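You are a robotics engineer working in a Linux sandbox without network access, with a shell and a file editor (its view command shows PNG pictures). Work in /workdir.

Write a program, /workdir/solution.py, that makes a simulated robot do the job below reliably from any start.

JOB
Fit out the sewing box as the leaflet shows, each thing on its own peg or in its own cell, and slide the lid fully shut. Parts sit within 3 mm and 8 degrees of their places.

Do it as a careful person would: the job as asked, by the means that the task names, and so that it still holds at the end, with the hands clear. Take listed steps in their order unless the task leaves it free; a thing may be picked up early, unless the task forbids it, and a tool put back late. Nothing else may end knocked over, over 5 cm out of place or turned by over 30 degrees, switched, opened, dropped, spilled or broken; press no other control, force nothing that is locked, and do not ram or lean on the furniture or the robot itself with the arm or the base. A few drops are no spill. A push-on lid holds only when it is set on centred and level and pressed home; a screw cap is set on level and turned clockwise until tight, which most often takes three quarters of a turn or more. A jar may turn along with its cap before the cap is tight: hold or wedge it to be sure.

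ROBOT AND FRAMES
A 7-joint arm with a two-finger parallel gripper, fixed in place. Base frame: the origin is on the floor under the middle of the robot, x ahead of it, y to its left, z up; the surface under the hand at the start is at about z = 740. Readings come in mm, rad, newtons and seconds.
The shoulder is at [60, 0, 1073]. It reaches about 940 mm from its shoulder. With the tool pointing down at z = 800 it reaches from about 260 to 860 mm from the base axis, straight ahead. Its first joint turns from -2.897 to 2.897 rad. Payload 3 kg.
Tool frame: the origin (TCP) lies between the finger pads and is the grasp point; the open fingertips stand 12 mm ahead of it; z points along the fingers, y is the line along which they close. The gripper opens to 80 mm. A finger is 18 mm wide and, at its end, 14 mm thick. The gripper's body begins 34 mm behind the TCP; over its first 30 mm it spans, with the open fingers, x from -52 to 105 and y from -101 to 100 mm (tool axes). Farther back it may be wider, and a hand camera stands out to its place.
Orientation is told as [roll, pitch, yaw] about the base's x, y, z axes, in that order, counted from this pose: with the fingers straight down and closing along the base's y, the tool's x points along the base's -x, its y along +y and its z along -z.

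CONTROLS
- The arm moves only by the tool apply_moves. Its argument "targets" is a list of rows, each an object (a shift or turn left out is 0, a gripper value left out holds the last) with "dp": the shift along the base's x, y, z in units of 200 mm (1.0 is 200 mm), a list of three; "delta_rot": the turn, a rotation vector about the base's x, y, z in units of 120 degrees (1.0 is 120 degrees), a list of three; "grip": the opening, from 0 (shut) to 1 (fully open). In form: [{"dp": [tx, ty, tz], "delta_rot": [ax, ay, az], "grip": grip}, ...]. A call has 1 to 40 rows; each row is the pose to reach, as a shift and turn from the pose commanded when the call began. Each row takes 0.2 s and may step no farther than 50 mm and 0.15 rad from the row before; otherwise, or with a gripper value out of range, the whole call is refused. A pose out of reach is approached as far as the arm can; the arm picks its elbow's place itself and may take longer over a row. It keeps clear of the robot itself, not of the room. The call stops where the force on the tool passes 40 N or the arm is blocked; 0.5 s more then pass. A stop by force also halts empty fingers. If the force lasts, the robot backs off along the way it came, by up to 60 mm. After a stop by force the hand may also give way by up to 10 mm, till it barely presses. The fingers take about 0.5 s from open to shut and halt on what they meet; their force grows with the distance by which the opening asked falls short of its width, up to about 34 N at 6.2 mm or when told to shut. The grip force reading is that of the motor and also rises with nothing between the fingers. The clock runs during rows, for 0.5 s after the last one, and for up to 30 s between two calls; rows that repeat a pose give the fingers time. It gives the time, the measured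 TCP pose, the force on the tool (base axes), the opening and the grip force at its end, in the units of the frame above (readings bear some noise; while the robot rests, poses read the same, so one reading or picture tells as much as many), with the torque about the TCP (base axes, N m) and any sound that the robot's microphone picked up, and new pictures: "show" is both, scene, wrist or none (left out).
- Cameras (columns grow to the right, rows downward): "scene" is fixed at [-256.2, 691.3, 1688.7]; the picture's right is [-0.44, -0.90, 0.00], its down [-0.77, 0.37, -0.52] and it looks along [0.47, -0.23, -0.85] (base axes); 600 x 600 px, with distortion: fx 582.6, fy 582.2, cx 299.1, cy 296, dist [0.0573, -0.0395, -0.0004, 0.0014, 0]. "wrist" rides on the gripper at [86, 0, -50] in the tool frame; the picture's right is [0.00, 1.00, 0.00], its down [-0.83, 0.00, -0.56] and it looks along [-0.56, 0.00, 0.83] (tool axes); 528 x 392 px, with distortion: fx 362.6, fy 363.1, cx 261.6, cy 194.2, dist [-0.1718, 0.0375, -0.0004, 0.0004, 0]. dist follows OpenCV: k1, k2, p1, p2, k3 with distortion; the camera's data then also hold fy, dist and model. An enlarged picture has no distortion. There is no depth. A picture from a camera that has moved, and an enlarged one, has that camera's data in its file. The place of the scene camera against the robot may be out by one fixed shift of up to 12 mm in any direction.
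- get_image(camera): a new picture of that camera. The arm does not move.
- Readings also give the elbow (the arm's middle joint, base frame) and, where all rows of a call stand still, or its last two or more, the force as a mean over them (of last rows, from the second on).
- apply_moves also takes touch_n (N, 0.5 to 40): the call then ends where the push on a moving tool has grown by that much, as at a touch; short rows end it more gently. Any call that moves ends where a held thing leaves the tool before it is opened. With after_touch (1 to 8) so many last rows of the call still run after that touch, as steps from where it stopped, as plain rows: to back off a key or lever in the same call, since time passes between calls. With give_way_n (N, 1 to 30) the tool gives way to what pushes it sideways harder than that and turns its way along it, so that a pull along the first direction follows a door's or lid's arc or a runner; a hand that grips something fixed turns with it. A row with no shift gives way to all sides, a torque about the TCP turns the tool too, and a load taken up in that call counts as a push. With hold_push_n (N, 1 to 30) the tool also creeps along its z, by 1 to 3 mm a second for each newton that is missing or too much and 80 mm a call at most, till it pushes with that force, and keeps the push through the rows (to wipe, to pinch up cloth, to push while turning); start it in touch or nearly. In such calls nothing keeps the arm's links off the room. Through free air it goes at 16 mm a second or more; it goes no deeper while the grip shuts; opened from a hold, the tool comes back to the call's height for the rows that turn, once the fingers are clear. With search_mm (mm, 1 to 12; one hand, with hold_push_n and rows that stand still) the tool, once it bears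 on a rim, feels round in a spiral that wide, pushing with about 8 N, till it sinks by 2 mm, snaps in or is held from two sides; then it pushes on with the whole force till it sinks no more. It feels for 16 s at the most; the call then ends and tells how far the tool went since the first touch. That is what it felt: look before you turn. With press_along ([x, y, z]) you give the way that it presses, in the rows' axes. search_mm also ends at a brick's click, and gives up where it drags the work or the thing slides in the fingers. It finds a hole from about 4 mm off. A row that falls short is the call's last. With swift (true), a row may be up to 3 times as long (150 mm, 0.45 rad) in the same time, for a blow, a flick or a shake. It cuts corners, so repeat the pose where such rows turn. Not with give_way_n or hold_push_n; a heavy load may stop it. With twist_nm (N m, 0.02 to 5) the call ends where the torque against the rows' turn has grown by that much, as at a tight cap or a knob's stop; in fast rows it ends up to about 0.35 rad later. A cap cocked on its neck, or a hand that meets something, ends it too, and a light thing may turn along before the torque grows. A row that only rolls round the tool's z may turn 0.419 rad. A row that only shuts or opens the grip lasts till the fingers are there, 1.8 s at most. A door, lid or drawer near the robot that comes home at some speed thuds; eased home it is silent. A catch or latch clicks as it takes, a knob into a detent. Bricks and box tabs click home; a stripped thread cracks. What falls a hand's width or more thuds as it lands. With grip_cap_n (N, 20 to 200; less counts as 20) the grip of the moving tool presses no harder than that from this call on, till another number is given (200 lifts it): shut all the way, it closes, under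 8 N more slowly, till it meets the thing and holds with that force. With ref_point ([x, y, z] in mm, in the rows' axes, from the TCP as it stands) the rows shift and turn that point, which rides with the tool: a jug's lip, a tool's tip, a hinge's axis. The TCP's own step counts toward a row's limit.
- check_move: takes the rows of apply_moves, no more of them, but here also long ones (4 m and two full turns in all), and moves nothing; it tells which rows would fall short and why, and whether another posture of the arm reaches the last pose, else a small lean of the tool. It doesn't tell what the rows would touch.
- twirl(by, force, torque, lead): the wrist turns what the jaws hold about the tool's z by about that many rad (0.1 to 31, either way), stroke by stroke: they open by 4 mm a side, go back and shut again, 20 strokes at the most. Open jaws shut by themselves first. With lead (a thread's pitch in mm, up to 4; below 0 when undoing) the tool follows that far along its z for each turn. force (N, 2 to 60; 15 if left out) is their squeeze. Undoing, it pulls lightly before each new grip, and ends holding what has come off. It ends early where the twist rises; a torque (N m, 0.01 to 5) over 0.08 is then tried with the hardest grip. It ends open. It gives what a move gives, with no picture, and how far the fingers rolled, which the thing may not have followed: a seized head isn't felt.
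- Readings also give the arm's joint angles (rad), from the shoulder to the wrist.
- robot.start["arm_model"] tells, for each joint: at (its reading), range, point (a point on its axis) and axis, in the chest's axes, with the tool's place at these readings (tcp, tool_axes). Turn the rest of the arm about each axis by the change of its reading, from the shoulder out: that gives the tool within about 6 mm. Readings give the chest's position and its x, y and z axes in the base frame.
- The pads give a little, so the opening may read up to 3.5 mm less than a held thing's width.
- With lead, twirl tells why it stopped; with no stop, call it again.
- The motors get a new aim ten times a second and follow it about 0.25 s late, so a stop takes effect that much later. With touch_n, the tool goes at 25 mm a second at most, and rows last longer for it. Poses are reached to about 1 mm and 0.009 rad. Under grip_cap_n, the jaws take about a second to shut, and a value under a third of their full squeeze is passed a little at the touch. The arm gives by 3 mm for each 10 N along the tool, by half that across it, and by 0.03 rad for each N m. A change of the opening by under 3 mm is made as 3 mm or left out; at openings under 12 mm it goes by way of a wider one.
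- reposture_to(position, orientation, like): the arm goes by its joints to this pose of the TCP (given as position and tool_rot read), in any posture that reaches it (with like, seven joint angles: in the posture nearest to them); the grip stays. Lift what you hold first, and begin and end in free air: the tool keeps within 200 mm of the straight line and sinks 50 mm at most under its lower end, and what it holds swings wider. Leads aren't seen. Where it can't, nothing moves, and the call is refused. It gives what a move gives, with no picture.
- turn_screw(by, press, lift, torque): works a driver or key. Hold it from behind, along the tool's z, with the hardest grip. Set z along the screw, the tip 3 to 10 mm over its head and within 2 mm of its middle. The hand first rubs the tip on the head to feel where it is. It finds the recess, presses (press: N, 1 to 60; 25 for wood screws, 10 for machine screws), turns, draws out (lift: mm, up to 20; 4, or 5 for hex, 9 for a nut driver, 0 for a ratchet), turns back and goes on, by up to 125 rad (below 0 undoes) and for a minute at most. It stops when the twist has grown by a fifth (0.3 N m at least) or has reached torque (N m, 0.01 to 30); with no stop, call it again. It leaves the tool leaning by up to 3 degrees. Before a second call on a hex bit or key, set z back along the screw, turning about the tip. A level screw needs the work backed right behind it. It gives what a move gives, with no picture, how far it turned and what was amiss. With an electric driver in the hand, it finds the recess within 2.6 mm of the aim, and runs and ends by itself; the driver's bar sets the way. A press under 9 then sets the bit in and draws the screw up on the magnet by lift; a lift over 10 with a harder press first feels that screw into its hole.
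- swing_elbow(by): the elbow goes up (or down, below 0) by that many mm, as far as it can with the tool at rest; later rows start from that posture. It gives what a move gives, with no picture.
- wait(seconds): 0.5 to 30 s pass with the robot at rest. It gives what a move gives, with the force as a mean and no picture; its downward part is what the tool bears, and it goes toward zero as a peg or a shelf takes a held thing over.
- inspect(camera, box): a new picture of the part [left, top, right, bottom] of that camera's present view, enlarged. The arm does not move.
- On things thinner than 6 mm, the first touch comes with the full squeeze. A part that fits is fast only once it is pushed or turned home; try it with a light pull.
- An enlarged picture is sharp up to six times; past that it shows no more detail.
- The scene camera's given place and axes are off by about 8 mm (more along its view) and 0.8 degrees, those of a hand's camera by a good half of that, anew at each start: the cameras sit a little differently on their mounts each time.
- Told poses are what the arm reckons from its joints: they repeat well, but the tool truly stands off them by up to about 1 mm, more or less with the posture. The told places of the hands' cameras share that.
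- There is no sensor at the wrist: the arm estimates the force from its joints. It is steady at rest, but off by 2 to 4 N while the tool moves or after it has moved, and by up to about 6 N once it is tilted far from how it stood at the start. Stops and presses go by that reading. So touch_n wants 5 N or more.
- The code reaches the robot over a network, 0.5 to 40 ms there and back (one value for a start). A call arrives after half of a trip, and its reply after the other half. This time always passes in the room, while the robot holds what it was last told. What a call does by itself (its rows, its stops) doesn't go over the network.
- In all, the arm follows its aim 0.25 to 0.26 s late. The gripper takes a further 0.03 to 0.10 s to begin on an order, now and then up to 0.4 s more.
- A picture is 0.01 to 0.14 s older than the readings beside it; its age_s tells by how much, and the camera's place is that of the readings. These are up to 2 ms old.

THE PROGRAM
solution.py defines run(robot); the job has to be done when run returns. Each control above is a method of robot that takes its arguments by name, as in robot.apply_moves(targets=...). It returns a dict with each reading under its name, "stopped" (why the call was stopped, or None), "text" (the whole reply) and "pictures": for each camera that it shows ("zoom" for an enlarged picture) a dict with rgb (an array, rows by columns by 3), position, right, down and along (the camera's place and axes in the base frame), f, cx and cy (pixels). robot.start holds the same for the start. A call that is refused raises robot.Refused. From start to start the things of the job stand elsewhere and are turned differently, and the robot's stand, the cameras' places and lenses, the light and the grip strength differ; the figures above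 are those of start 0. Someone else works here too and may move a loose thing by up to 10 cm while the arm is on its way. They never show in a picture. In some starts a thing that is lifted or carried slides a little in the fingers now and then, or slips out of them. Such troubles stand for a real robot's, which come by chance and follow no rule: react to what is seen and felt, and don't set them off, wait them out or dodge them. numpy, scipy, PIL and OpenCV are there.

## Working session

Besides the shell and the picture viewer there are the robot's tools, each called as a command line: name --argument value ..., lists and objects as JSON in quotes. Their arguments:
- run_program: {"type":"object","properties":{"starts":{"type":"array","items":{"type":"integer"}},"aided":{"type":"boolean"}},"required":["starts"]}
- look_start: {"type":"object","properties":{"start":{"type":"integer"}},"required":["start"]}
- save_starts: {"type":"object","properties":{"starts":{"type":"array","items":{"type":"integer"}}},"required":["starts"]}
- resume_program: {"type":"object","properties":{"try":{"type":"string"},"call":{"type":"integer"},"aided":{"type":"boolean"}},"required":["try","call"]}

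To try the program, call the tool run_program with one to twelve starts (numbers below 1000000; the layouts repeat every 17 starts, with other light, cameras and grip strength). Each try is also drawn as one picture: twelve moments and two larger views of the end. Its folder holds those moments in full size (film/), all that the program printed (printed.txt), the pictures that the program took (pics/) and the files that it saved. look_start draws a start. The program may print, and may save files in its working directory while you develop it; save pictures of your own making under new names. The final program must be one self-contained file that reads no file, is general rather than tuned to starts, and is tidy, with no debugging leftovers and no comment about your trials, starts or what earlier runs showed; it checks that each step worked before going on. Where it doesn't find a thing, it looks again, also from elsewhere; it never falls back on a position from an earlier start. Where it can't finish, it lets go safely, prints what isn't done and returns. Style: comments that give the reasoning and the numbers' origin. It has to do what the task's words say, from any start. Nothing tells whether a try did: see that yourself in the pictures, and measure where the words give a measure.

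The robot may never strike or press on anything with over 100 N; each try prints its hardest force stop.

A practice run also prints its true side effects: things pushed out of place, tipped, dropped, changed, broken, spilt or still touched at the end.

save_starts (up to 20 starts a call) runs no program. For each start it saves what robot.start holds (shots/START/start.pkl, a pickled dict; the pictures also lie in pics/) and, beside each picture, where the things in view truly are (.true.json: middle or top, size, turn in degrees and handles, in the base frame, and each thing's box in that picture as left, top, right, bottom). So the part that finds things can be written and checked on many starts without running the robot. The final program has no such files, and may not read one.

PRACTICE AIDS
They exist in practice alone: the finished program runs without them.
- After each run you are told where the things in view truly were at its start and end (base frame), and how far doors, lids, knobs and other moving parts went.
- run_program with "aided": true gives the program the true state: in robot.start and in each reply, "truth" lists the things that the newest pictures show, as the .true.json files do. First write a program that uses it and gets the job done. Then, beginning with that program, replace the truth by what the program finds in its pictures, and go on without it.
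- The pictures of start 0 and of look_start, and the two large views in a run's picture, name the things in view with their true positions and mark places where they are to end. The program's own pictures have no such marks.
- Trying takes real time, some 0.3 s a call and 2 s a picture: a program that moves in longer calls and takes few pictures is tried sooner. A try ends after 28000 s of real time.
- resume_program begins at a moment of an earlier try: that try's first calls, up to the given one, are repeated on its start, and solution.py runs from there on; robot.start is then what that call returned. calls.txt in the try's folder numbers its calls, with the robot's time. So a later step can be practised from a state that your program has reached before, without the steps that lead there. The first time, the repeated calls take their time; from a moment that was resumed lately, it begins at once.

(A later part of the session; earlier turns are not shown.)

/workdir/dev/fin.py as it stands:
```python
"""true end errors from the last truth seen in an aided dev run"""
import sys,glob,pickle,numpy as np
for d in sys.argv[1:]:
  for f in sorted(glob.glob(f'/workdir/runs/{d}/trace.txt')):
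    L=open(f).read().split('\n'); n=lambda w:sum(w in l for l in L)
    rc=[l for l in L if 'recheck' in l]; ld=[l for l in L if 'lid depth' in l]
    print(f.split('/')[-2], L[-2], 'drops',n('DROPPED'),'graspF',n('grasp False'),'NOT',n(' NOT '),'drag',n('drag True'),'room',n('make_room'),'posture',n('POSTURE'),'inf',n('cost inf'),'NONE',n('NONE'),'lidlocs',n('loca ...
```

```bash
cd /workdir && ls && python3 dev/fin.py '039_*' 2>&1 | tail -40
```

```text
build.py
dev
exp
final_037.py
meas
mont.py
pics
runs
shots
solution.py
src
src_016
src_017
src_019
src_028
src_031
src_036
src_037
src_038
start0
trace.txt
v
039_start101 [1046s p155] end cpu 254s mem 375 MB drops 1 graspF 0 NOT 0 drag 0 room 0 posture 0 inf 0 NONE 0 lidlocs 3 | max 1.7  231.7
039_start80 [854s p132] end cpu 232s mem 373 MB drops 0 graspF 0 NOT 0 drag 0 room 0 posture 0 inf 0 NONE 0 lidlocs 3 | max 1.6  231.4
039_start84 [1170s p172] end cpu 345s mem 651 MB drops 0 graspF 0 NOT 1 drag 0 room 0 posture 2 inf 1 NONE 0 lidlocs 3 | max 1.3  231.7
039_start89 [938s p140] end cpu 273s mem 355 MB drops 0 graspF 0 NOT 0 drag 0 room 0 posture 0 inf 0 NONE 0 lidlocs 3 | max 1.7  231.1
039_start90 [956s p143] end cpu 263s mem 335 MB drops 0 graspF 0 NOT 0 drag 1 room 0 posture 0 inf 0 NONE 0 lidlocs 3 | max 1.3  231.6
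039_start91 [1080s p158] end cpu 255s mem 718 MB drops 0 graspF 0 NOT 0 drag 0 room 0 posture 0 inf 0 NONE 0 lidlocs 3 | max 0.9  231.4
039_start92 [916s p146] end cpu 246s mem 356 MB drops 0 graspF 1 NOT 0 drag 0 room 0 posture 0 inf 0 NONE 0 lidlocs 3 | max 1.3  231.6
039_start93 [1018s p152] end cpu 275s mem 359 MB drops 0 graspF 0 NOT 0 drag 1 room 0 posture 0 inf 0 NONE 0 lidlocs 3 | max 1.4  231.5
039_start94 [1196s p185] end cpu 284s mem 344 MB drops 0 graspF 0 NOT 0 drag 0 room 0 posture 1 inf 0 NONE 0 lidlocs 3 | max 1.1  231.4
039_start95 [1010s p149] end cpu 287s mem 378 MB drops 0 graspF 1 NOT 0 drag 1 room 0 posture 0 inf 0 NONE 0 lidlocs 3 | max 0.9  231.2
039_start96 [963s p151] end cpu 217s mem 320 MB drops 0 graspF 0 NOT 0 drag 0 room 0 posture 0 inf 0 NONE 0 lidlocs 3 | max 1.3  231.5
039_start97 [1059s p152] end cpu 248s mem 508 MB drops 1 graspF 0 NOT 0 drag 0 room 0 posture 0 inf 0 NONE 0 lidlocs 3 | max 1.3  231.6
```

```bash
cd /workdir && python3 dev/sm.py 039_start94 | cut -c1-200 | head -150
```

```text
== 039_start94
[67s p16] locate bobbin find0.64 find0.57 find0.66 find0.60 find0.70,0.59,0.59 fit0.69 [195.1 -88.3 6.8] tilt 0 yaw 0 | e [-0.3 0.6 -0.4] tilt 0 yaw 81.0
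   ok: lon 58/41 0.7, sho 51/46 0.9, sho 53/44 0.5, pin 58/54 0.3, ora 67/56 0.5, gre 67/64 0.6, pur 67/62 0.5, thi 56/52 1.0
[404s p68] locate bobbin block fit0.56 find0.56 [-172.6 -166.6 14.3] tilt 0 yaw 151 | e [-0.4 0.9 0.1] tilt 0 yaw -29.0
[404s p68] plan True cost 10.9 grip 1.9 w 36.2 rooms [10. 5.4] (tilt 0 spin -58 r 541) (tilt 0 spin -54 r 619)
[419s p70] hold 0.30 moved [0.3 0.5 -0.4] turned [0.1 -1.4 -0.1] w 35.1 | e [0.3 2. -0.1] tilt 0 yaw -45.0
[425s p70] let go  [0.1 -0.5 15.4] force [-1.0, -0.5, -0.4] q [-8 9 36]
[434s p72] seat bobbin block fit0.29 find0.29,0.21,0.17 s0.30 HOME err 1.2 mm 0.1 deg [0.2 -1.1 -0.4] | e [-0.2 1. 0.4] tilt 0 yaw -45.0
   ok: bob 70/60 0.7, bob 54/56 0.7
[535s p86] locate bobbin fit0.53 find0.53 [238.8 -283.9 -2.1] tilt 0 yaw 0 | e [0. 0.6 -0.7] tilt 0 yaw 28.0
[535s p86] plan False cost 13.7 grip 4.9 w 20.2 rooms [3. 9.7] (tilt 22 spin -24 r 399) (tilt 7 spin -71 r 539)
[560s p87] POSTURE reposture_to [-2. -37. 25. 160. 40. 39. -52.] [76. -2. 18. 116. 1. 66. 93.] [21.5, 542.2, 1101.1] None
[568s p88] hold 0.15 moved [0. 0.1 -0.5] turned [-0. 0.4 -0.] w 18.2 | e [-0.2 0.5 -0.9] tilt 15 yaw -20.0
[572s p88] let go  [284.9 -101. -18.9] force [1.4, 2.9, 0.3] q [-12 11 12]
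   ok: bob 69/60 0.8, bob 70/60 0.8
[662s p102] locate tape measure fit0.68 [160.8 -269.6 9.2] tilt 0 yaw -0 | e [-0.3 0.8 -0.9] tilt 0 yaw 133.0
[668s p104] tab True [160.8 -269.6 9.2] tilt 0 yaw 133 | e [-0.3 0.8 -0.9] tilt 0 yaw 133.0
[668s p104] plan False cost 1.8 grip 1.4 w 50 rooms [7.7 8.3] (tilt 0 spin -97 r 396) (tilt 0 spin -101 r 540)
[687s p106] hold 0.70 moved [-0.1 0.2 0.1] turned [0.5 0. -0.] w 48.6 | e [-0.6 0.8 -0.8] tilt 1 yaw 120.0
[691s p106] let go  [194.5 -121.7 -5.2] force [-0.6, 1.0, 2.5] q [10 -13 22]
[699s p108] locate tape measure fit0.72 [269.6 -149.2 9.9] tilt 0 yaw 120 | e [-0.2 0.4 -0.6] tilt 0 yaw 120.0
[701s p109] tab False [269.6 -149.2 9.9] tilt 0 yaw 120 | e [-0.2 0.4 -0.6] tilt 0 yaw 120.0
[701s p109] plan False cost 1.4 grip 1.4 w 50 rooms [8.1 8.3] (tilt 0 spin -11 r 540) (tilt 0 spin -101 r 540)
[719s p111] hold 0.73 moved [-0.2 0.3 0.] turned [-0. 0.3 0.] w 48.6 | e [0.1 0.9 0.2] tilt 0 yaw 30.0
[724s p111] let go  [194.4 -121.5 -5.2] force [1.8, 1.9, 2.0] q [7 -10 22]
[731s p113] locate tape measure fit0.59 find0.60 [269.7 -149.3 10.3] tilt 0 yaw 0 | e [-0.3 0.3 -0.2] tilt 0 yaw 30.0
[733s p114] tab True [269.7 -149.3 10.3] tilt 0 yaw -146 | e [-0.3 0.3 -0.2] tilt 0 yaw 30.0
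[733s p114] plan True cost 19.2 grip 2.8 w 50 rooms [9.4 1.8] (tilt 7 spin -77 r 541) (tilt 7 spin 3 r 633)
[753s p116] hold 0.65 moved [0. -0.1 -0.2] turned [2.6 0.2 -19.8] w 48.1 | e [-0.6 0.4 0.3] tilt 1 yaw 131.0
[758s p117] hold 0.73 moved [-0.1 0.1 -0.] turned [0. 0.3 0.] w 48.1 | e [-0.6 1.4 -0.2] tilt 0 yaw 6.0
[763s p117] let go  [194.2 -121.4 -5.3] force [0.5, 1.5, 2.2] q [10 0 28]
[770s p119] locate tape measure fit0.72 [269.3 -148.9 9.8] tilt 0 yaw -150 | e [-0.3 0.3 -0.5] tilt 0 yaw 6.0
[772s p120] tab False [269.3 -148.9 9.8] tilt 0 yaw -165 | e [-0.3 0.3 -0.5] tilt 0 yaw 6.0
[772s p120] plan True cost 19.2 grip 2.8 w 50 rooms [9. 1.8] (tilt 7 spin -96 r 541) (tilt 7 spin 3 r 633)
[793s p122] hold 0.64 moved [-0.1 -0.2 0.1] turned [0.8 0.1 -3.9] w 48.4 | e [-0.8 0.6 0.1] tilt 0 yaw 126.0
[798s p123] hold 0.73 moved [-0.1 0.1 -0.] turned [2.4 0.5 -19.9] w 48.4 | e [-0.5 1.1 -0.5] tilt 0 yaw 17.0
[803s p123] let go  [194.9 -121.2 -5.6] force [-1.2, 0.7, 1.9] q [8 3 27]
[811s p125] locate tape measure fit0.73 [269.8 -149. 9.7] tilt 0 yaw -150 | e [-0.2 1.1 -0.5] tilt 0 yaw -3.0
[812s p126] tab False [269.8 -149. 9.7] tilt 0 yaw -157 | e [-0.2 1.1 -0.5] tilt 0 yaw -3.0
[812s p126] plan True cost 19.2 grip 2.8 w 50 rooms [9.1 1.8] (tilt 7 spin -88 r 541) (tilt 7 spin 3 r 633)
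[833s p128] hold 0.67 moved [-0. 0. 0.1] turned [2.9 0.6 -19.8] w 48.1 | e [-0.4 0.6 -0.3] tilt 1 yaw 109.0
[838s p129] hold 0.72 moved [-0.1 0. -0.1] turned [0.2 0.3 0.] w 48.1 | e [-0.2 1.5 -0.5] tilt 0 yaw -15.0
[842s p129] let go  [194.9 -121.1 -5.2] force [0.2, 2.9, 1.6] q [9 2 27]
[850s p131] locate tape measure fit0.73 [270.1 -149. 10.] tilt 0 yaw -150 | e [-0. 0.9 -0.5] tilt 0 yaw -15.0
[852s p132] tab False [270.1 -149. 10.] tilt 0 yaw -168 | e [-0. 0.9 -0.5] tilt 0 yaw -15.0
[852s p132] plan True cost 19.2 grip 2.8 w 50 rooms [9.1 1.8] (tilt 7 spin -99 r 541) (tilt 7 spin 3 r 633)
[873s p134] hold 0.65 moved [-0. -0.3 0.1] turned [1.4 0.2 -6.9] w 48.1 | e [-0.7 0.4 -0.4] tilt 1 yaw 107.0
[878s p135] hold 0.73 moved [-0.2 0.1 0.] turned [2. 0.6 -16.9] w 48.1 | e [-0.6 0.9 0.1] tilt 0 yaw -5.0
[883s p135] let go  [194.2 -120.6 -5.5] force [1.1, 0.9, 1.4] q [7 5 27]
[891s p137] locate tape measure fit0.74 [269.2 -148.3 9.8] tilt 0 yaw -150 | e [-0.1 0.9 -0.4] tilt 0 yaw -22.0
[892s p138] tab True [269.2 -148.3 9.8] tilt 0 yaw -164 | e [-0.1 0.9 -0.4] tilt 0 yaw -22.0
[892s p138] plan True cost 19.2 grip 2.8 w 50 rooms [9.1 1.8] (tilt 7 spin -95 r 541) (tilt 7 spin 3 r 633)
[913s p140] hold 0.64 moved [0. 0.2 0.1] turned [2.5 0.1 -19.8] w 48.1 | e [-0.1 -0.1 0.3] tilt 0 yaw 97.0
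[919s p141] hold 0.72 moved [-0.1 0.1 -0.1] turned [-0.1 0.3 -0.] w 48.1 | e [-0.4 1.4 -0.1] tilt 0 yaw -28.0
[923s p141] let go  [194.5 -120.5 -4.8] force [0.6, 2.6, 2.8] q [7 5 28]
[930s p143] locate tape measure fit0.73 [269.8 -148.3 9.9] tilt 0 yaw -150 | e [0.2 0.5 -0.5] tilt 0 yaw -28.0
[932s p144] tab False [269.8 -148.3 9.9] tilt 0 yaw -161 | e [0.2 0.5 -0.5] tilt 0 yaw -28.0
[932s p144] plan True cost 19.2 grip 2.8 w 50 rooms [9. 1.8] (tilt 7 spin -92 r 542) (tilt 7 spin 3 r 633)
[954s p146] hold 0.65 moved [-0.1 -0.2 0.1] turned [1.2 0.2 -6.9] w 48.4 | e [-0.2 0.8 -0.1] tilt 0 yaw 88.0
[959s p147] hold 0.73 moved [-0.1 0.1 -0.] turned [2.3 0.6 -19.9] w 48.1 | e [-0.7 0.5 -0.8] tilt 0 yaw -23.0
[964s p147] let go  [194.5 -120.7 -5.2] force [0.6, 2.4, 2.1] q [6 7 27]
[971s p149] locate tape measure fit0.73 [269.6 -148.7 10.] tilt 0 yaw -150 | e [-0.4 0.5 -0.4] tilt 0 yaw -44.0
[973s p150] tab False [269.6 -148.7 10.] tilt 0 yaw -166 | e [-0.4 0.5 -0.4] tilt 0 yaw -44.0
[973s p150] plan True cost 19.2 grip 2.8 w 50 rooms [9.1 1.8] (tilt 7 spin -97 r 541) (tilt 7 spin 3 r 633)
[994s p152] hold 0.64 moved [0. -0.2 -0.2] turned [2.8 0.3 -18.8] w 48.4 | e [-0.1 0.1 -0.6] tilt 1 yaw 77.0
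[999s p153] hold 0.72 moved [-0.1 0.1 0.] turned [2.2 0.6 -17.9] w 48.4 | e [-0.3 1.7 -0.5] tilt 0 yaw -47.0
[1004s p153] let go  [194.6 -121.3 -5.2] force [-1.1, 0.8, 1.6] q [4 11 25]
   ok: tap 64/74 0.7, pin 47/52 0.9
[1091s p169] recheck ['0.7', '0.2', '0.2', '0.2', '0.4', '0.3', '0.3', '0.6', '1.1', '0.6', '0.6', '0.6', '0.7', '0.4', '0.7']
[1128s p171] locate lid fit0.72 [2.2 -183.5 11.9] tilt 0 yaw -45 
[1128s p171] lid depth 0.0 [-231.2 -183.5 -49.8] [-0.1 -0.1 -0.]
[1132s p173] locate box fit0.64 [0. 0. 29.5] tilt 0 yaw -45 | e [-0.4 0.8 -0.4] tilt 0 yaw -45.0
[1142s p176] hold 0.52 moved [-0.1 -0.4 -0.3] turned [0. 0.4 -0.] w 22.9 
[1146s p177] hold 0.37 moved [-0.2 -0.2 0.2] turned [0. -0.2 0.] w 22.9 
[1153s p179] lid depth 7.4 [-7.4 -0.2 -0.1] [0. -0.1 -0.]
[1155s p180] lid depth 20.2 [-20.2 0.1 -0.3] [0. -0.1 -0.]
[1158s p181] lid depth 39.4 [-39.4 -0.1 0.2] [-0. 0.1 -0.]
[1163s p181] let go  force [0.8, 1.5, -0.6] q [2 -1 41]
[1171s p183] locate lid fit0.71 [103.3 0.4 60.9] tilt 0 yaw -45 
[1171s p183] lid depth 130.1 [-130.1 0.4 -0.8] [-0. -0. 0.1]
[1171s p183] lid depth 130.1 [-130.1 0.4 -0.8] [-0. -0. 0.1]
[1194s p185] locate lid fit0.59 find0.59 [2.1 0.3 60.8] tilt 0 yaw -45 
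[1194s p185] lid depth 231.4 [-231.4 0.3 -0.9] [0. -0. -0.1]
[1194s p185] lid depth 231.4 [-231.4 0.3 -0.9] [0. -0. -0.1]
[1196s p185] end cpu 284s mem 344 MB
```

```bash
cd /workdir && grep -n "tab" src/*.py | head -60; ls runs/039_start94/pics | sed -n 100,130p
```

```text
src/c_vision.py:60:        self.table_warmth = 0.0
src/c_vision.py:71:            self.table_warmth = np.median(pale[abs(pale) < 0.06])
src/c_vision.py:149:                # A bobbin is about 0.07 warmer than the table, wood 0.3 or more.
src/c_vision.py:150:                warmer = warmth(rgb) - self.camera.table_warmth
src/c_vision.py:269:            table = (m.weights[pick, None] * near).max(2)
src/c_vision.py:272:            score += table[np.arange(len(pick)), index].sum(1)
src/d_things.py:178:# The pads keep 30 degrees away from the tape's tab, which is at its x.
src/d_things.py:262:def align_tab(tape, views):
src/d_things.py:263:    """Turn the tape measure's pose by up to 20 degrees, to where the views that face its tab show that best."""
src/f_bench.py:13:    """What is known of the table and the things on it, and the ways to look and move there."""
src/f_bench.py:40:    def on_table(self, points):
src/f_bench.py:41:        """Which points lie where a part may be: on the table, within 16 cm of the board."""
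src/f_bench.py:135:            return close & right_side & self.on_table(points) & (distance(others, points, 1) > 0)
src/f_bench.py:202:    def find_tab(self, tape, views):
src/f_bench.py:203:        """Turn the tape measure's pose so that x points to its metal tab; False if that doesn't
src/f_bench.py:204:        show.  The tab is a gap in the yellow of the case, in views that face it."""
src/f_bench.py:205:        tab, spins = grid([25.7, 27], [-2.2, 0, 2.2], [6.5, 9, 11.5]), stances((0, 0, 360, 180))
src/f_bench.py:212:                if abs(heading(eye - tab[0])) < 50:
src/f_bench.py:213:                    points = carry(pose, tab[tape.shape.hides(tab, 2 * tab[0] - eye, 1)])
src/f_bench.py:229:        align_tab(tape, views)
src/f_bench.py:329:        rough = [guess for view in views for guess in propose(BOX, BOX.usual, view, top, self.on_table, ())]
src/f_bench.py:357:        table = Shape(1).solid((-900, 900), (-600, 600), (-200, 0))
src/f_bench.py:358:        self.ground = [Thing(board_shape(), self.board), Thing(table, self.board)]
src/g_job.py:244:                align_tab(part, [view])
src/g_job.py:443:            # Where the tape's tab doesn't show, it will on a free spot.
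src/g_job.py:444:            hidden = part.kind is TAPE and not bench.find_tab(part, views) and part not in self.parked
173_wrist.png
176_wrist.json
176_wrist.png
179_wrist.json
179_wrist.png
181_wrist.json
181_wrist.png
187_wrist.json
187_wrist.png
194_wrist.json
194_wrist.png
196_wrist.json
196_wrist.png
199_wrist.json
199_wrist.png
201_wrist.json
201_wrist.png
204_wrist.json
204_wrist.png
210_wrist.json
210_wrist.png
217_wrist.json
217_wrist.png
219_wrist.json
219_wrist.png
222_wrist.json
222_wrist.png
224_wrist.json
224_wrist.png
226_wrist.json
226_wrist.png
```

```bash
cd /workdir && cat dev/rp.py; wc -l src/*.py
```

```text
from lib import *
import cv2
exec(src('z'))
class Replay:
    def __init__(s,d):
        d=f'/workdir/runs/{d}'; s.S=S=pickle.load(open(d+'/trace.pkl','rb')); s.ev=S['events']
        s.files=[f for f in sorted(glob.glob(d+'/pics/*.png'),key=lambda f:int(f.split('/')[-1].split('_')[0])) if not f.split('/')[-1].startswith('000')]
        class R: start=pickle.load(open('/workdir/shots/0/start.pkl','rb'))
        s.job=Job(R()); s.b=b=s.job.bench; b.camera.error,b.camera.gains,b.camera.table_warmth=S['camera']; b.board=S['board']; b.camera.clarity=S.get('clarity',0.7 if 'start8' in d else 1.0)
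        def mk(sol,pose):
            sh=Shape(1); sh.solids=sol; return Thing(sh,pose)
        b.ground,b.leaflet,b.clutter=[[mk(*t) for t in ts] for ts in S['extras']]
    def view(s,n):
        "n counts from 1, as p<n> in the trace"
        c,p,o=s.S['pics'][n-1]; return View(dict(p,rgb=cv2.imread(s.files[n-1])[:,:,::-1].copy()),s.b.camera,o)
    def at(s,e):
        b=s.b
        for p,P in zip(b.parts,e['poses']): p.pose=None if P is None else P.copy()
        b.held=None if e['held'] is None else b.parts[e['held']]; b.hold=e['hold']; b.arm.pose=b.arm.aim=e['tool']
        return None if e['part'] is None else b.parts[e['part']]
    def event(s,pic,name=None): return [e for e in s.ev if e['pic']==pic and name in (None,e['name'])][0]
    89 src/a_head.py
   283 src/b_shapes.py
   335 src/c_vision.py
   467 src/d_things.py
   314 src/e_arm.py
   373 src/f_bench.py
   633 src/g_job.py
  2494 total
```

```bash
cd /workdir && sed -n 1,373p src/f_bench.py
```

```text
# ------------------------------------------------------------------- bench

class Stuck(Exception):
    """The job can't go on; the text tells why."""


def aimed(point, yaw, pitch, far):
    """The tool pose that puts a point in the middle of the wrist picture, so far away."""
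    return shift(*point) @ turn(Z, yaw) @ turn(Y, pitch) @ DOWN @ shift(*-carry(MOUNT, far * Z))


class Bench:
    """What is known of the table and the things on it, and the ways to look and move there."""

    def __init__(self, robot, box, lid, others):
        self.robot, self.arm, self.camera, self.scene = robot, Arm(robot), Camera(), Camera()
        self.box, self.lid, self.parts = box, lid, [box, lid, *others]
        self.board = None
        self.ground, self.leaflet, self.clutter = [], [], []
        self.held, self.hold = None, None       # the part in the fingers and its pose in the tool frame

    def known(self, *but):
        """The parts that stand somewhere known; one in the fingers doesn't count."""
        return [part for part in self.parts if part.pose is not None and part not in (self.held, *but)]

    def things(self, *but):
        return self.known(*but) + self.leaflet + self.clutter

    def obstacles(self, *but):
        return self.ground + self.things(*but)

    def cover(self, *but):
        """All that may hide something; the lid is milky enough to count."""
        return self.known(*but) + self.leaflet + [self.held] * (self.held not in (None, *but))

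    def in_box(self, points, margin=0):
        """Which points are in, over or within the margin of the box."""
        return (abs(carry(inv(self.box.pose), points)[..., :2]) - margin < (118, 75.5)).all(-1)

    def on_table(self, points):
        """Which points lie where a part may be: on the table, within 16 cm of the board."""
        x, y, _ = carry(inv(self.board), points).T
        return (abs(x) < BOARD_HALF[0] + 160) & (y > -BOARD_HALF[1] - 50) & (y < BOARD_HALF[1] + 160)

    # ---- moving

    def has_room(self, tools, mm, fine=False):
        """At which tool poses the open hand and its load have so much room."""
        obstacles = self.obstacles()
        room = clearance(obstacles, tools, OPEN, fine, mm)
        if self.held:
            load = np.array([carry(tool @ self.hold, self.held.shape.skin) for tool in tools])
            room = np.minimum(room, distance(obstacles, load, mm).min(1))
        return room >= mm

    def travel(self, goal, opening=None):
        """Up, across and down to a pose, as low as leaves 12 mm of room; tells whether it got there.
        If the arm's posture is in the way, it is tried once more from a fresh one."""
        arm = self.arm
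        for _ in range(2):
            arm.unwind()
            least_span = min(480, span(arm.aim[:3, 3]), span(goal[:3, 3]))
            for high in max(arm.aim[2, 3], goal[2, 3]) + np.arange(0, 400, 20):
                start, end = raised(arm.aim, high), raised(goal, high)
                tools = np.array(route(start, end, 15, least_span))
                if self.has_room(tools, 12).all() and self.has_room(tools, 12, fine=True).all():
                    break
            stride, poses = 30 if self.held else 45, []
            for a, b in itertools.pairwise([arm.aim, start, end, goal]):
                if not np.allclose(a, b):
                    # The arm lags behind: a repeated row keeps it from cutting the corner.
                    poses += route(a, b, stride, least_span) + [b]
            arrived = arm.follow(poses, opening)
            if not arm.stalled:
                break
        return arrived

    # ---- looking

    def snap(self):
        view = View(self.robot.get_image(camera="wrist")["pictures"]["wrist"], self.camera, self.arm.opening)
        if self.held:
            self.held.pose = view.tool @ self.hold
        return view

    def view_from(self, goal):
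        self.travel(goal, None if self.held else OPEN)
        return self.snap()

    def overview(self, point, yaw, pitch, far):
        """A view from high above, with less pitch where the arm couldn't reach so far."""
        goals = np.array([aimed(point, yaw, less, far) for less in np.arange(pitch, -30, -3)])
        return self.view_from(goals[np.maximum(strain(goals), 6).argmin()])

    def survey(self, swing=0):
        """Two rows of four views that overlap and cover the board and 15 cm round it."""
        yaw = heading(self.board[:3, 1]) + swing
        spots = [(x, -80, 30, 340) for x in (345, 115, -115, -345)]
        spots += [(x, 170, 25, 370) for x in (-345, -115, 115, 345)]
        return [self.overview(carry(self.board, (x, y, 5)), yaw, pitch, far) for x, y, pitch, far in spots]

    def look_at(self, points, far, cover, count=2):
        """Views of these points from different sides, chosen to hide little of them."""
        centre, views = points.mean(0), []
        goals = np.array([aimed(centre, yaw, pitch, far * factor) for yaw, pitch, factor
                          in grid(np.arange(0, 360, 20), (-20, -5, 10, 25), (1, 1.4))])
        eyes = (goals @ MOUNT)[:, :3, 3]
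        costs = strain(goals) + 6 * (norm(eyes - centre, axis=1) / far - 1)
        costs[~self.has_room(goals, 20)] = np.inf
        for thing in cover:
            if norm(thing.middle - centre) < thing.shape.radius + 100:
                back = inv(thing.pose)
                costs += [15 * thing.shape.hides(carry(back, points), carry(back, eye)).mean() for eye in eyes]
        # Long edges tell nothing along their length, so the views have to differ across a thing.
        extent = np.cov(points.T, bias=True) + 80 * np.eye(3)
        sights = unit((eyes - centre) @ np.linalg.cholesky(inv(extent)))
        while len(views) < count and np.isfinite(costs.min()):
            best = (costs + abs(spin(goals) - spin(self.arm.aim)) / 60).argmin()
            views.append(self.view_from(goals[best]))
            costs += 12 * ramp(sights @ sights[best], np.cos(0.8), np.cos(0.25))
            costs[best] = np.inf
        return views

    def look_at_part(self, part, pose):
        points = carry(pose, part.kind.core[:16])
        return self.look_at(points, 145 + 0.9 * part.shape.radius, self.cover(part))

    def find(self, part, views, near=None, radius=np.inf, wanted=1):
        """Where in the views this part may be, as (likeness, pose), best first."""
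        others, cover, top = self.things(part), self.cover(part), self.board[2, 3] + BOARD_HEIGHT

        def allowed(points, inside=False):
            close = True if near is None else norm((points - near)[:, :2], axis=1) < radius
            right_side = True if part in (self.box, self.lid) else self.in_box(points) == inside
            return close & right_side & self.on_table(points) & (distance(others, points, 1) > 0)

        found = search(part.kind, views, [top - 3], allowed, cover, wanted)
        if near is not None and part is self.lid:
            found += search(part.kind, views, [top + SILL + 4], allowed, cover)
        elif near is not None and part is not self.box:
            if self.in_box(near, 40):
                # In the box it may lie on the floor, on the block or on top of a peg; a big thing on the rim too.
                levels = top + np.linspace(FLOOR, RIM if part.shape.radius > 40 else PEG_TOP, 3)
                found += search(part.kind, views, levels, lambda points: allowed(points, True), cover)
            if not any(score > SURE for score, _ in found):     # it may lie on the lid, the holder or another part
                found += search(part.kind, views, [top + 4, top + 18], allowed, cover)
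        return distinct(part.kind, found)

    def fit(self, part, views):
        """The part's likeness and pose in the views, if it is about where it is thought to be."""
        cover, spread = self.cover(part), spread_of(1.5, min(4, 90 / part.shape.radius))
        return best_variant(part.kind, refine(part.shape, part.pose, views, spread, cover), views, cover)

    def confirm(self, part, views):
        """The fit of a pose that came from other views, and so is no chance fit of these.  In the
        box that earns it a bonus: among its own colours a true thing shows a likeness of only 0.25."""
        score, pose = self.fit(part, views)
        return score * (1.35 if part not in (self.box, self.lid) and self.in_box(part.middle) else 1), pose

    def guesses(self, part):
        """Places where the part may be, from ever wider searches."""
        if part.pose is not None:
            last = np.r_[part.middle[:2], self.board[2, 3]]
            yield part.pose
            if part is not self.box and self.in_box(last, 10):
                # What falls over the box stays near, but its walls hide much.
                around = last + grid([-25, 25], [-25, 25], [FLOOR + 20])
                views = self.look_at(around, 170 + part.shape.radius, self.cover(part), 3)
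                yield from [pose for _, pose in self.find(part, views, last, 55)[:3]]
            yield from [pose for _, pose in self.find(part, self.look_at(last[None], 300, []), last)[:2]]
        for swing in (90, 0):
            yield from [pose for _, pose in self.find(part, self.survey(swing))[:3]]
            if part is not self.box:
                views = self.look_at(self.box.middle[None], 230 + swing / 2, [], 3)
                yield from [pose for _, pose in self.find(part, views, self.box.middle, 140)[:2]]

    def locate(self, part):
        """Measure a part from close by, after searching for it if need be.
        Gives the views that show it; none if it isn't found."""
        before = np.eye(4) if part.pose is None else part.pose
        for guess in self.guesses(part):
            part.pose = guess
            views, expected = self.look_at_part(part, guess), part.middle
            if part is not self.box and self.in_box(expected):
                self.track(self.box, views)
            found = [self.confirm(part, views)] + ([self.fit_base(part, views)] if part is self.box else [])
            if best_of(found)[0] < 0.6:
                found += self.find(part, views, expected, 25 + 0.3 * part.shape.radius)
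            if best_of(found)[0] < LIKELY:
                found += self.find(part, views, expected)
            score, pose = best_of(found)
            if score > LIKELY and norm(carry(pose, part.shape.middle) - expected) > 25:
                part.pose = pose
                views = self.look_at_part(part, pose)
                score, pose = self.confirm(part, views)
            if score > LIKELY:
                part.pose = part.kind.nearest(pose, before)
                return views
        part.pose = None
        return []

    def find_tab(self, tape, views):
        """Turn the tape measure's pose so that x points to its metal tab; False if that doesn't
        show.  The tab is a gap in the yellow of the case, in views that face it."""
        tab, spins = grid([25.7, 27], [-2.2, 0, 2.2], [6.5, 9, 11.5]), stances((0, 0, 360, 180))
        votes, seen = np.zeros((2, len(spins)))

        def tally(views):
            for view, (i, spun) in itertools.product(views, enumerate(spins)):
                pose = tape.pose @ spun
                eye = carry(inv(pose), view.eye)
                if abs(heading(eye - tab[0])) < 50:
                    points = carry(pose, tab[tape.shape.hides(tab, 2 * tab[0] - eye, 1)])
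                    pixels = view.project(points[view.sees(points, self.cover())])
                    votes[i] += (1 - 2 / 255 * sample(view.mask("yellow"), pixels)).sum()
                    seen[i] += len(pixels)
            return views

        def face(i):
            flank = carry(tape.pose @ spins[i], [(18.2, -17.5, 4), (25.2, 0, 4), (18.2, 17.5, 4)])
            return tally(self.look_at(flank, 160, self.cover(), 1))

        views = list(tally(views))
        for i in (0, 60, 120, 30, 90, 150, *range(15, 180, 30)):
            if votes.max() < 4 and seen[i] < 4:
                views += face(i)
        views += face(votes.argmax())
        tape.pose = tape.pose @ spins[votes.argmax()]
        align_tab(tape, views)
        return votes.max() >= 4

    def fit_base(self, base, views):
        """Likeness and pose of the box, the block or the holder, which are light and get shoved a little.
        Rightly placed, the box has a likeness of about 0.65, but slid along its walls still up to 0.5."""
        cover, fits = self.cover(base), []
        shoves = sorted(grid(*[range(-21, 22, 7)] * 2), key=norm) if base is self.box else [(0, 0)]
        for mm, shove, handicap in ((1.2, (0, 0), 1), *((3, shove, 0.9) for shove in shoves)):
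            spread = spread_of((mm, mm, 0.4), (0.02, 0.02, mm / 3))
            pose = refine(base.shape, base.pose @ shift(*shove), views, spread, cover)
            fits.append((handicap * likeness(base.kind, pose, views, cover), pose))
            if len(fits) > 1 and best_of(fits)[0] > 0.55:
                break
        return best_of(fits)

    def track(self, part, views):
        """Follow a base; tells whether the views show it near where it was.  The block is half hidden."""
        score, pose = self.fit_base(part, views)
        seen = score > (SURE if part is self.box else 0.2)
        if seen:
            self.move(part, pose)
        return seen

    def move(self, base, pose):
        """Note a new pose of a base; what is in the box has gone along."""
        change = pose @ inv(base.pose)
        for part in self.known(base) if base is self.box else []:
            if self.in_box(part.middle):
                part.pose = change @ part.pose
        base.pose = pose

    def relocate(self, base):
        """Measure a base anew, wherever it is now."""
        before = base.pose
        found = self.locate(base)
        after, base.pose = base.pose, before
        if not found:
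            raise Stuck(f"the {base.kind.name} is no longer in sight")
        self.move(base, after)

    def follow_bases(self, bases, views):
        for base in bases:
            if not self.track(base, views):
                self.relocate(base)

    def watch_box(self):
        """An enlarged view of the box from the fixed camera."""
        whole = View(self.robot.start["pictures"]["scene"], self.scene)
        middle, half = whole.project(self.box.middle) - MARGIN, 190 * whole.scale(self.box.middle)
        corners = np.clip(np.r_[middle - half, middle + half], 0, whole.rgb.shape[0] - 2 * MARGIN)
        reply = self.robot.inspect(camera="scene", box=[int(c) for c in corners])
        return View(reply["pictures"]["zoom"], self.scene)

    def box_marks(self, watch):
        """Points, 4 mm apart, at which a watch shows the box's wood or what is in it."""
        points = carry(self.box.pose, grid(np.arange(-135, 136, 4), np.arange(-92, 93, 4), [DIVIDER_HEIGHT]))
        warm = np.maximum.reduce([watch.mask(colour) for colour in ("brown", "wood", "red", "yellow")])
        return points[sample(cv2.dilate(warm, np.ones((5, 5))), watch.project(points)) > 128]

    def clear_watch(self):
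        """A watch that shows a fair share of the box's 2400 marks; the elbow may have to get out of the way."""
        for mm in (-70, -70, 300):
            if len(self.box_marks(watch := self.watch_box())) > 600:
                return watch
            self.arm.swing_elbow(mm)
        return self.watch_box()

    def box_shift(self, before, after):
        """The way that the box has gone between two watches, by matching its marks.
        The fixed camera is off by a centimetre or two, but that doesn't change."""
        points = self.box_marks(before)
        tones = sample(before.tones, before.project(points))

        def unlike(way):
            moved = sample(after.tones, after.project(points + way))
            return np.minimum(norm(moved - tones, axis=1), 3).sum()

        rough = min(grid(*[np.arange(-100, 101, 4)] * 2, [0]), key=unlike)
        way = min(rough + grid(*[np.arange(-3, 4)] * 2, [0]), key=unlike)
        return way * (unlike(way) < 0.8 * unlike(np.zeros(3)))

    # ---- taking stock

    def rough_board(self):
        """The board as the fixed camera shows it, good to about 3 cm."""
        picture = self.robot.start["pictures"]["scene"]
        for yaw in (0, 40, -80):
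            if yaw:     # the arm may have hidden it
                self.arm.go(shift(*SHOULDER) @ turn(Z, yaw) @ shift(*-SHOULDER) @ self.arm.aim)
                picture = self.robot.get_image(camera="scene")["pictures"]["scene"]
            self.scene.balance([picture])
            board = find_board([View(picture, self.scene)], TABLE + BOARD_HEIGHT)
            if board is not None:
                return board
        raise Stuck("the blue board is not in sight")

    def find_box(self, views):
        """Find the box, and on it calibrate the wrist camera."""
        top = self.board[2, 3] + BOARD_HEIGHT
        rough = [guess for view in views for guess in propose(BOX, BOX.usual, view, top, self.on_table, ())]
        for _, pose, _ in sorted(rough, key=lambda guess: -guess[0])[:3]:
            middle = carry(pose, BOX.shape.middle)
            around = [self.overview(middle, bearing(middle) + yaw, pitch, 290)
                      for yaw, pitch in ((-75, 5), (-40, 35), (0, -10), (45, 30), (90, 0), (130, 25))]
            # Views with the box off their middle keep its heading apart from the camera's roll.
            around += [view for view in views if view.sees(carry(pose, BOX.shape.edges[:, :3])).mean() > 0.4]
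            fits = []
            for start in (pose, pose @ half_turn(Z)):       # only the low sill tells its ends apart
                self.camera.error = np.eye(4)
                fitted = calibrate(self.camera, BOX.shape, calibrate(self.camera, BOX.shape, start, around), around)
                fits.append((likeness(BOX, fitted, around), (fitted, self.camera.error)))
            score, (pose, self.camera.error) = best_of(fits)
            # A good camera gives 0.67 here, and half of that with the ends mistaken.
            if score > 0.37:
                self.camera.clarity = min(1.0, score / 0.67) ** 1.3
                return pose
        raise Stuck("the sewing box is not in sight")

    def take_stock(self):
        """Find everything before anything is moved, so that the hand can keep clear of it."""
        self.board = self.rough_board()
        views = self.survey()
        self.camera.balance([{"rgb": view.rgb} for view in views])
        self.box.pose = self.find_box(views)
        self.board = find_board(views, self.box.pose[2, 3])
        if self.board is None:
            raise Stuck("the blue board is not in sight")
        table = Shape(1).solid((-900, 900), (-600, 600), (-200, 0))
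        self.ground = [Thing(board_shape(), self.board), Thing(table, self.board)]
        self.leaflet, self.clutter = find_leaflet(views[4:], self.board), find_clutter(views, self.board)
        # Big things first: they hide the small ones.
        kinds = sorted({part.kind for part in self.parts[1:]},
                       key=lambda kind: (kind is not RACK, -kind.shape.radius, kind.name))
        sure = [self.box]
        for kind in kinds:
            parts = [part for part in self.parts if part.kind is kind]
            for part, (score, pose) in zip(parts, self.find(parts[0], views, wanted=len(parts))):
                part.pose = pose
                sure += [part] * bool(score > SURE)
        for part in self.parts:
            if part not in sure:
                self.locate(part)
```

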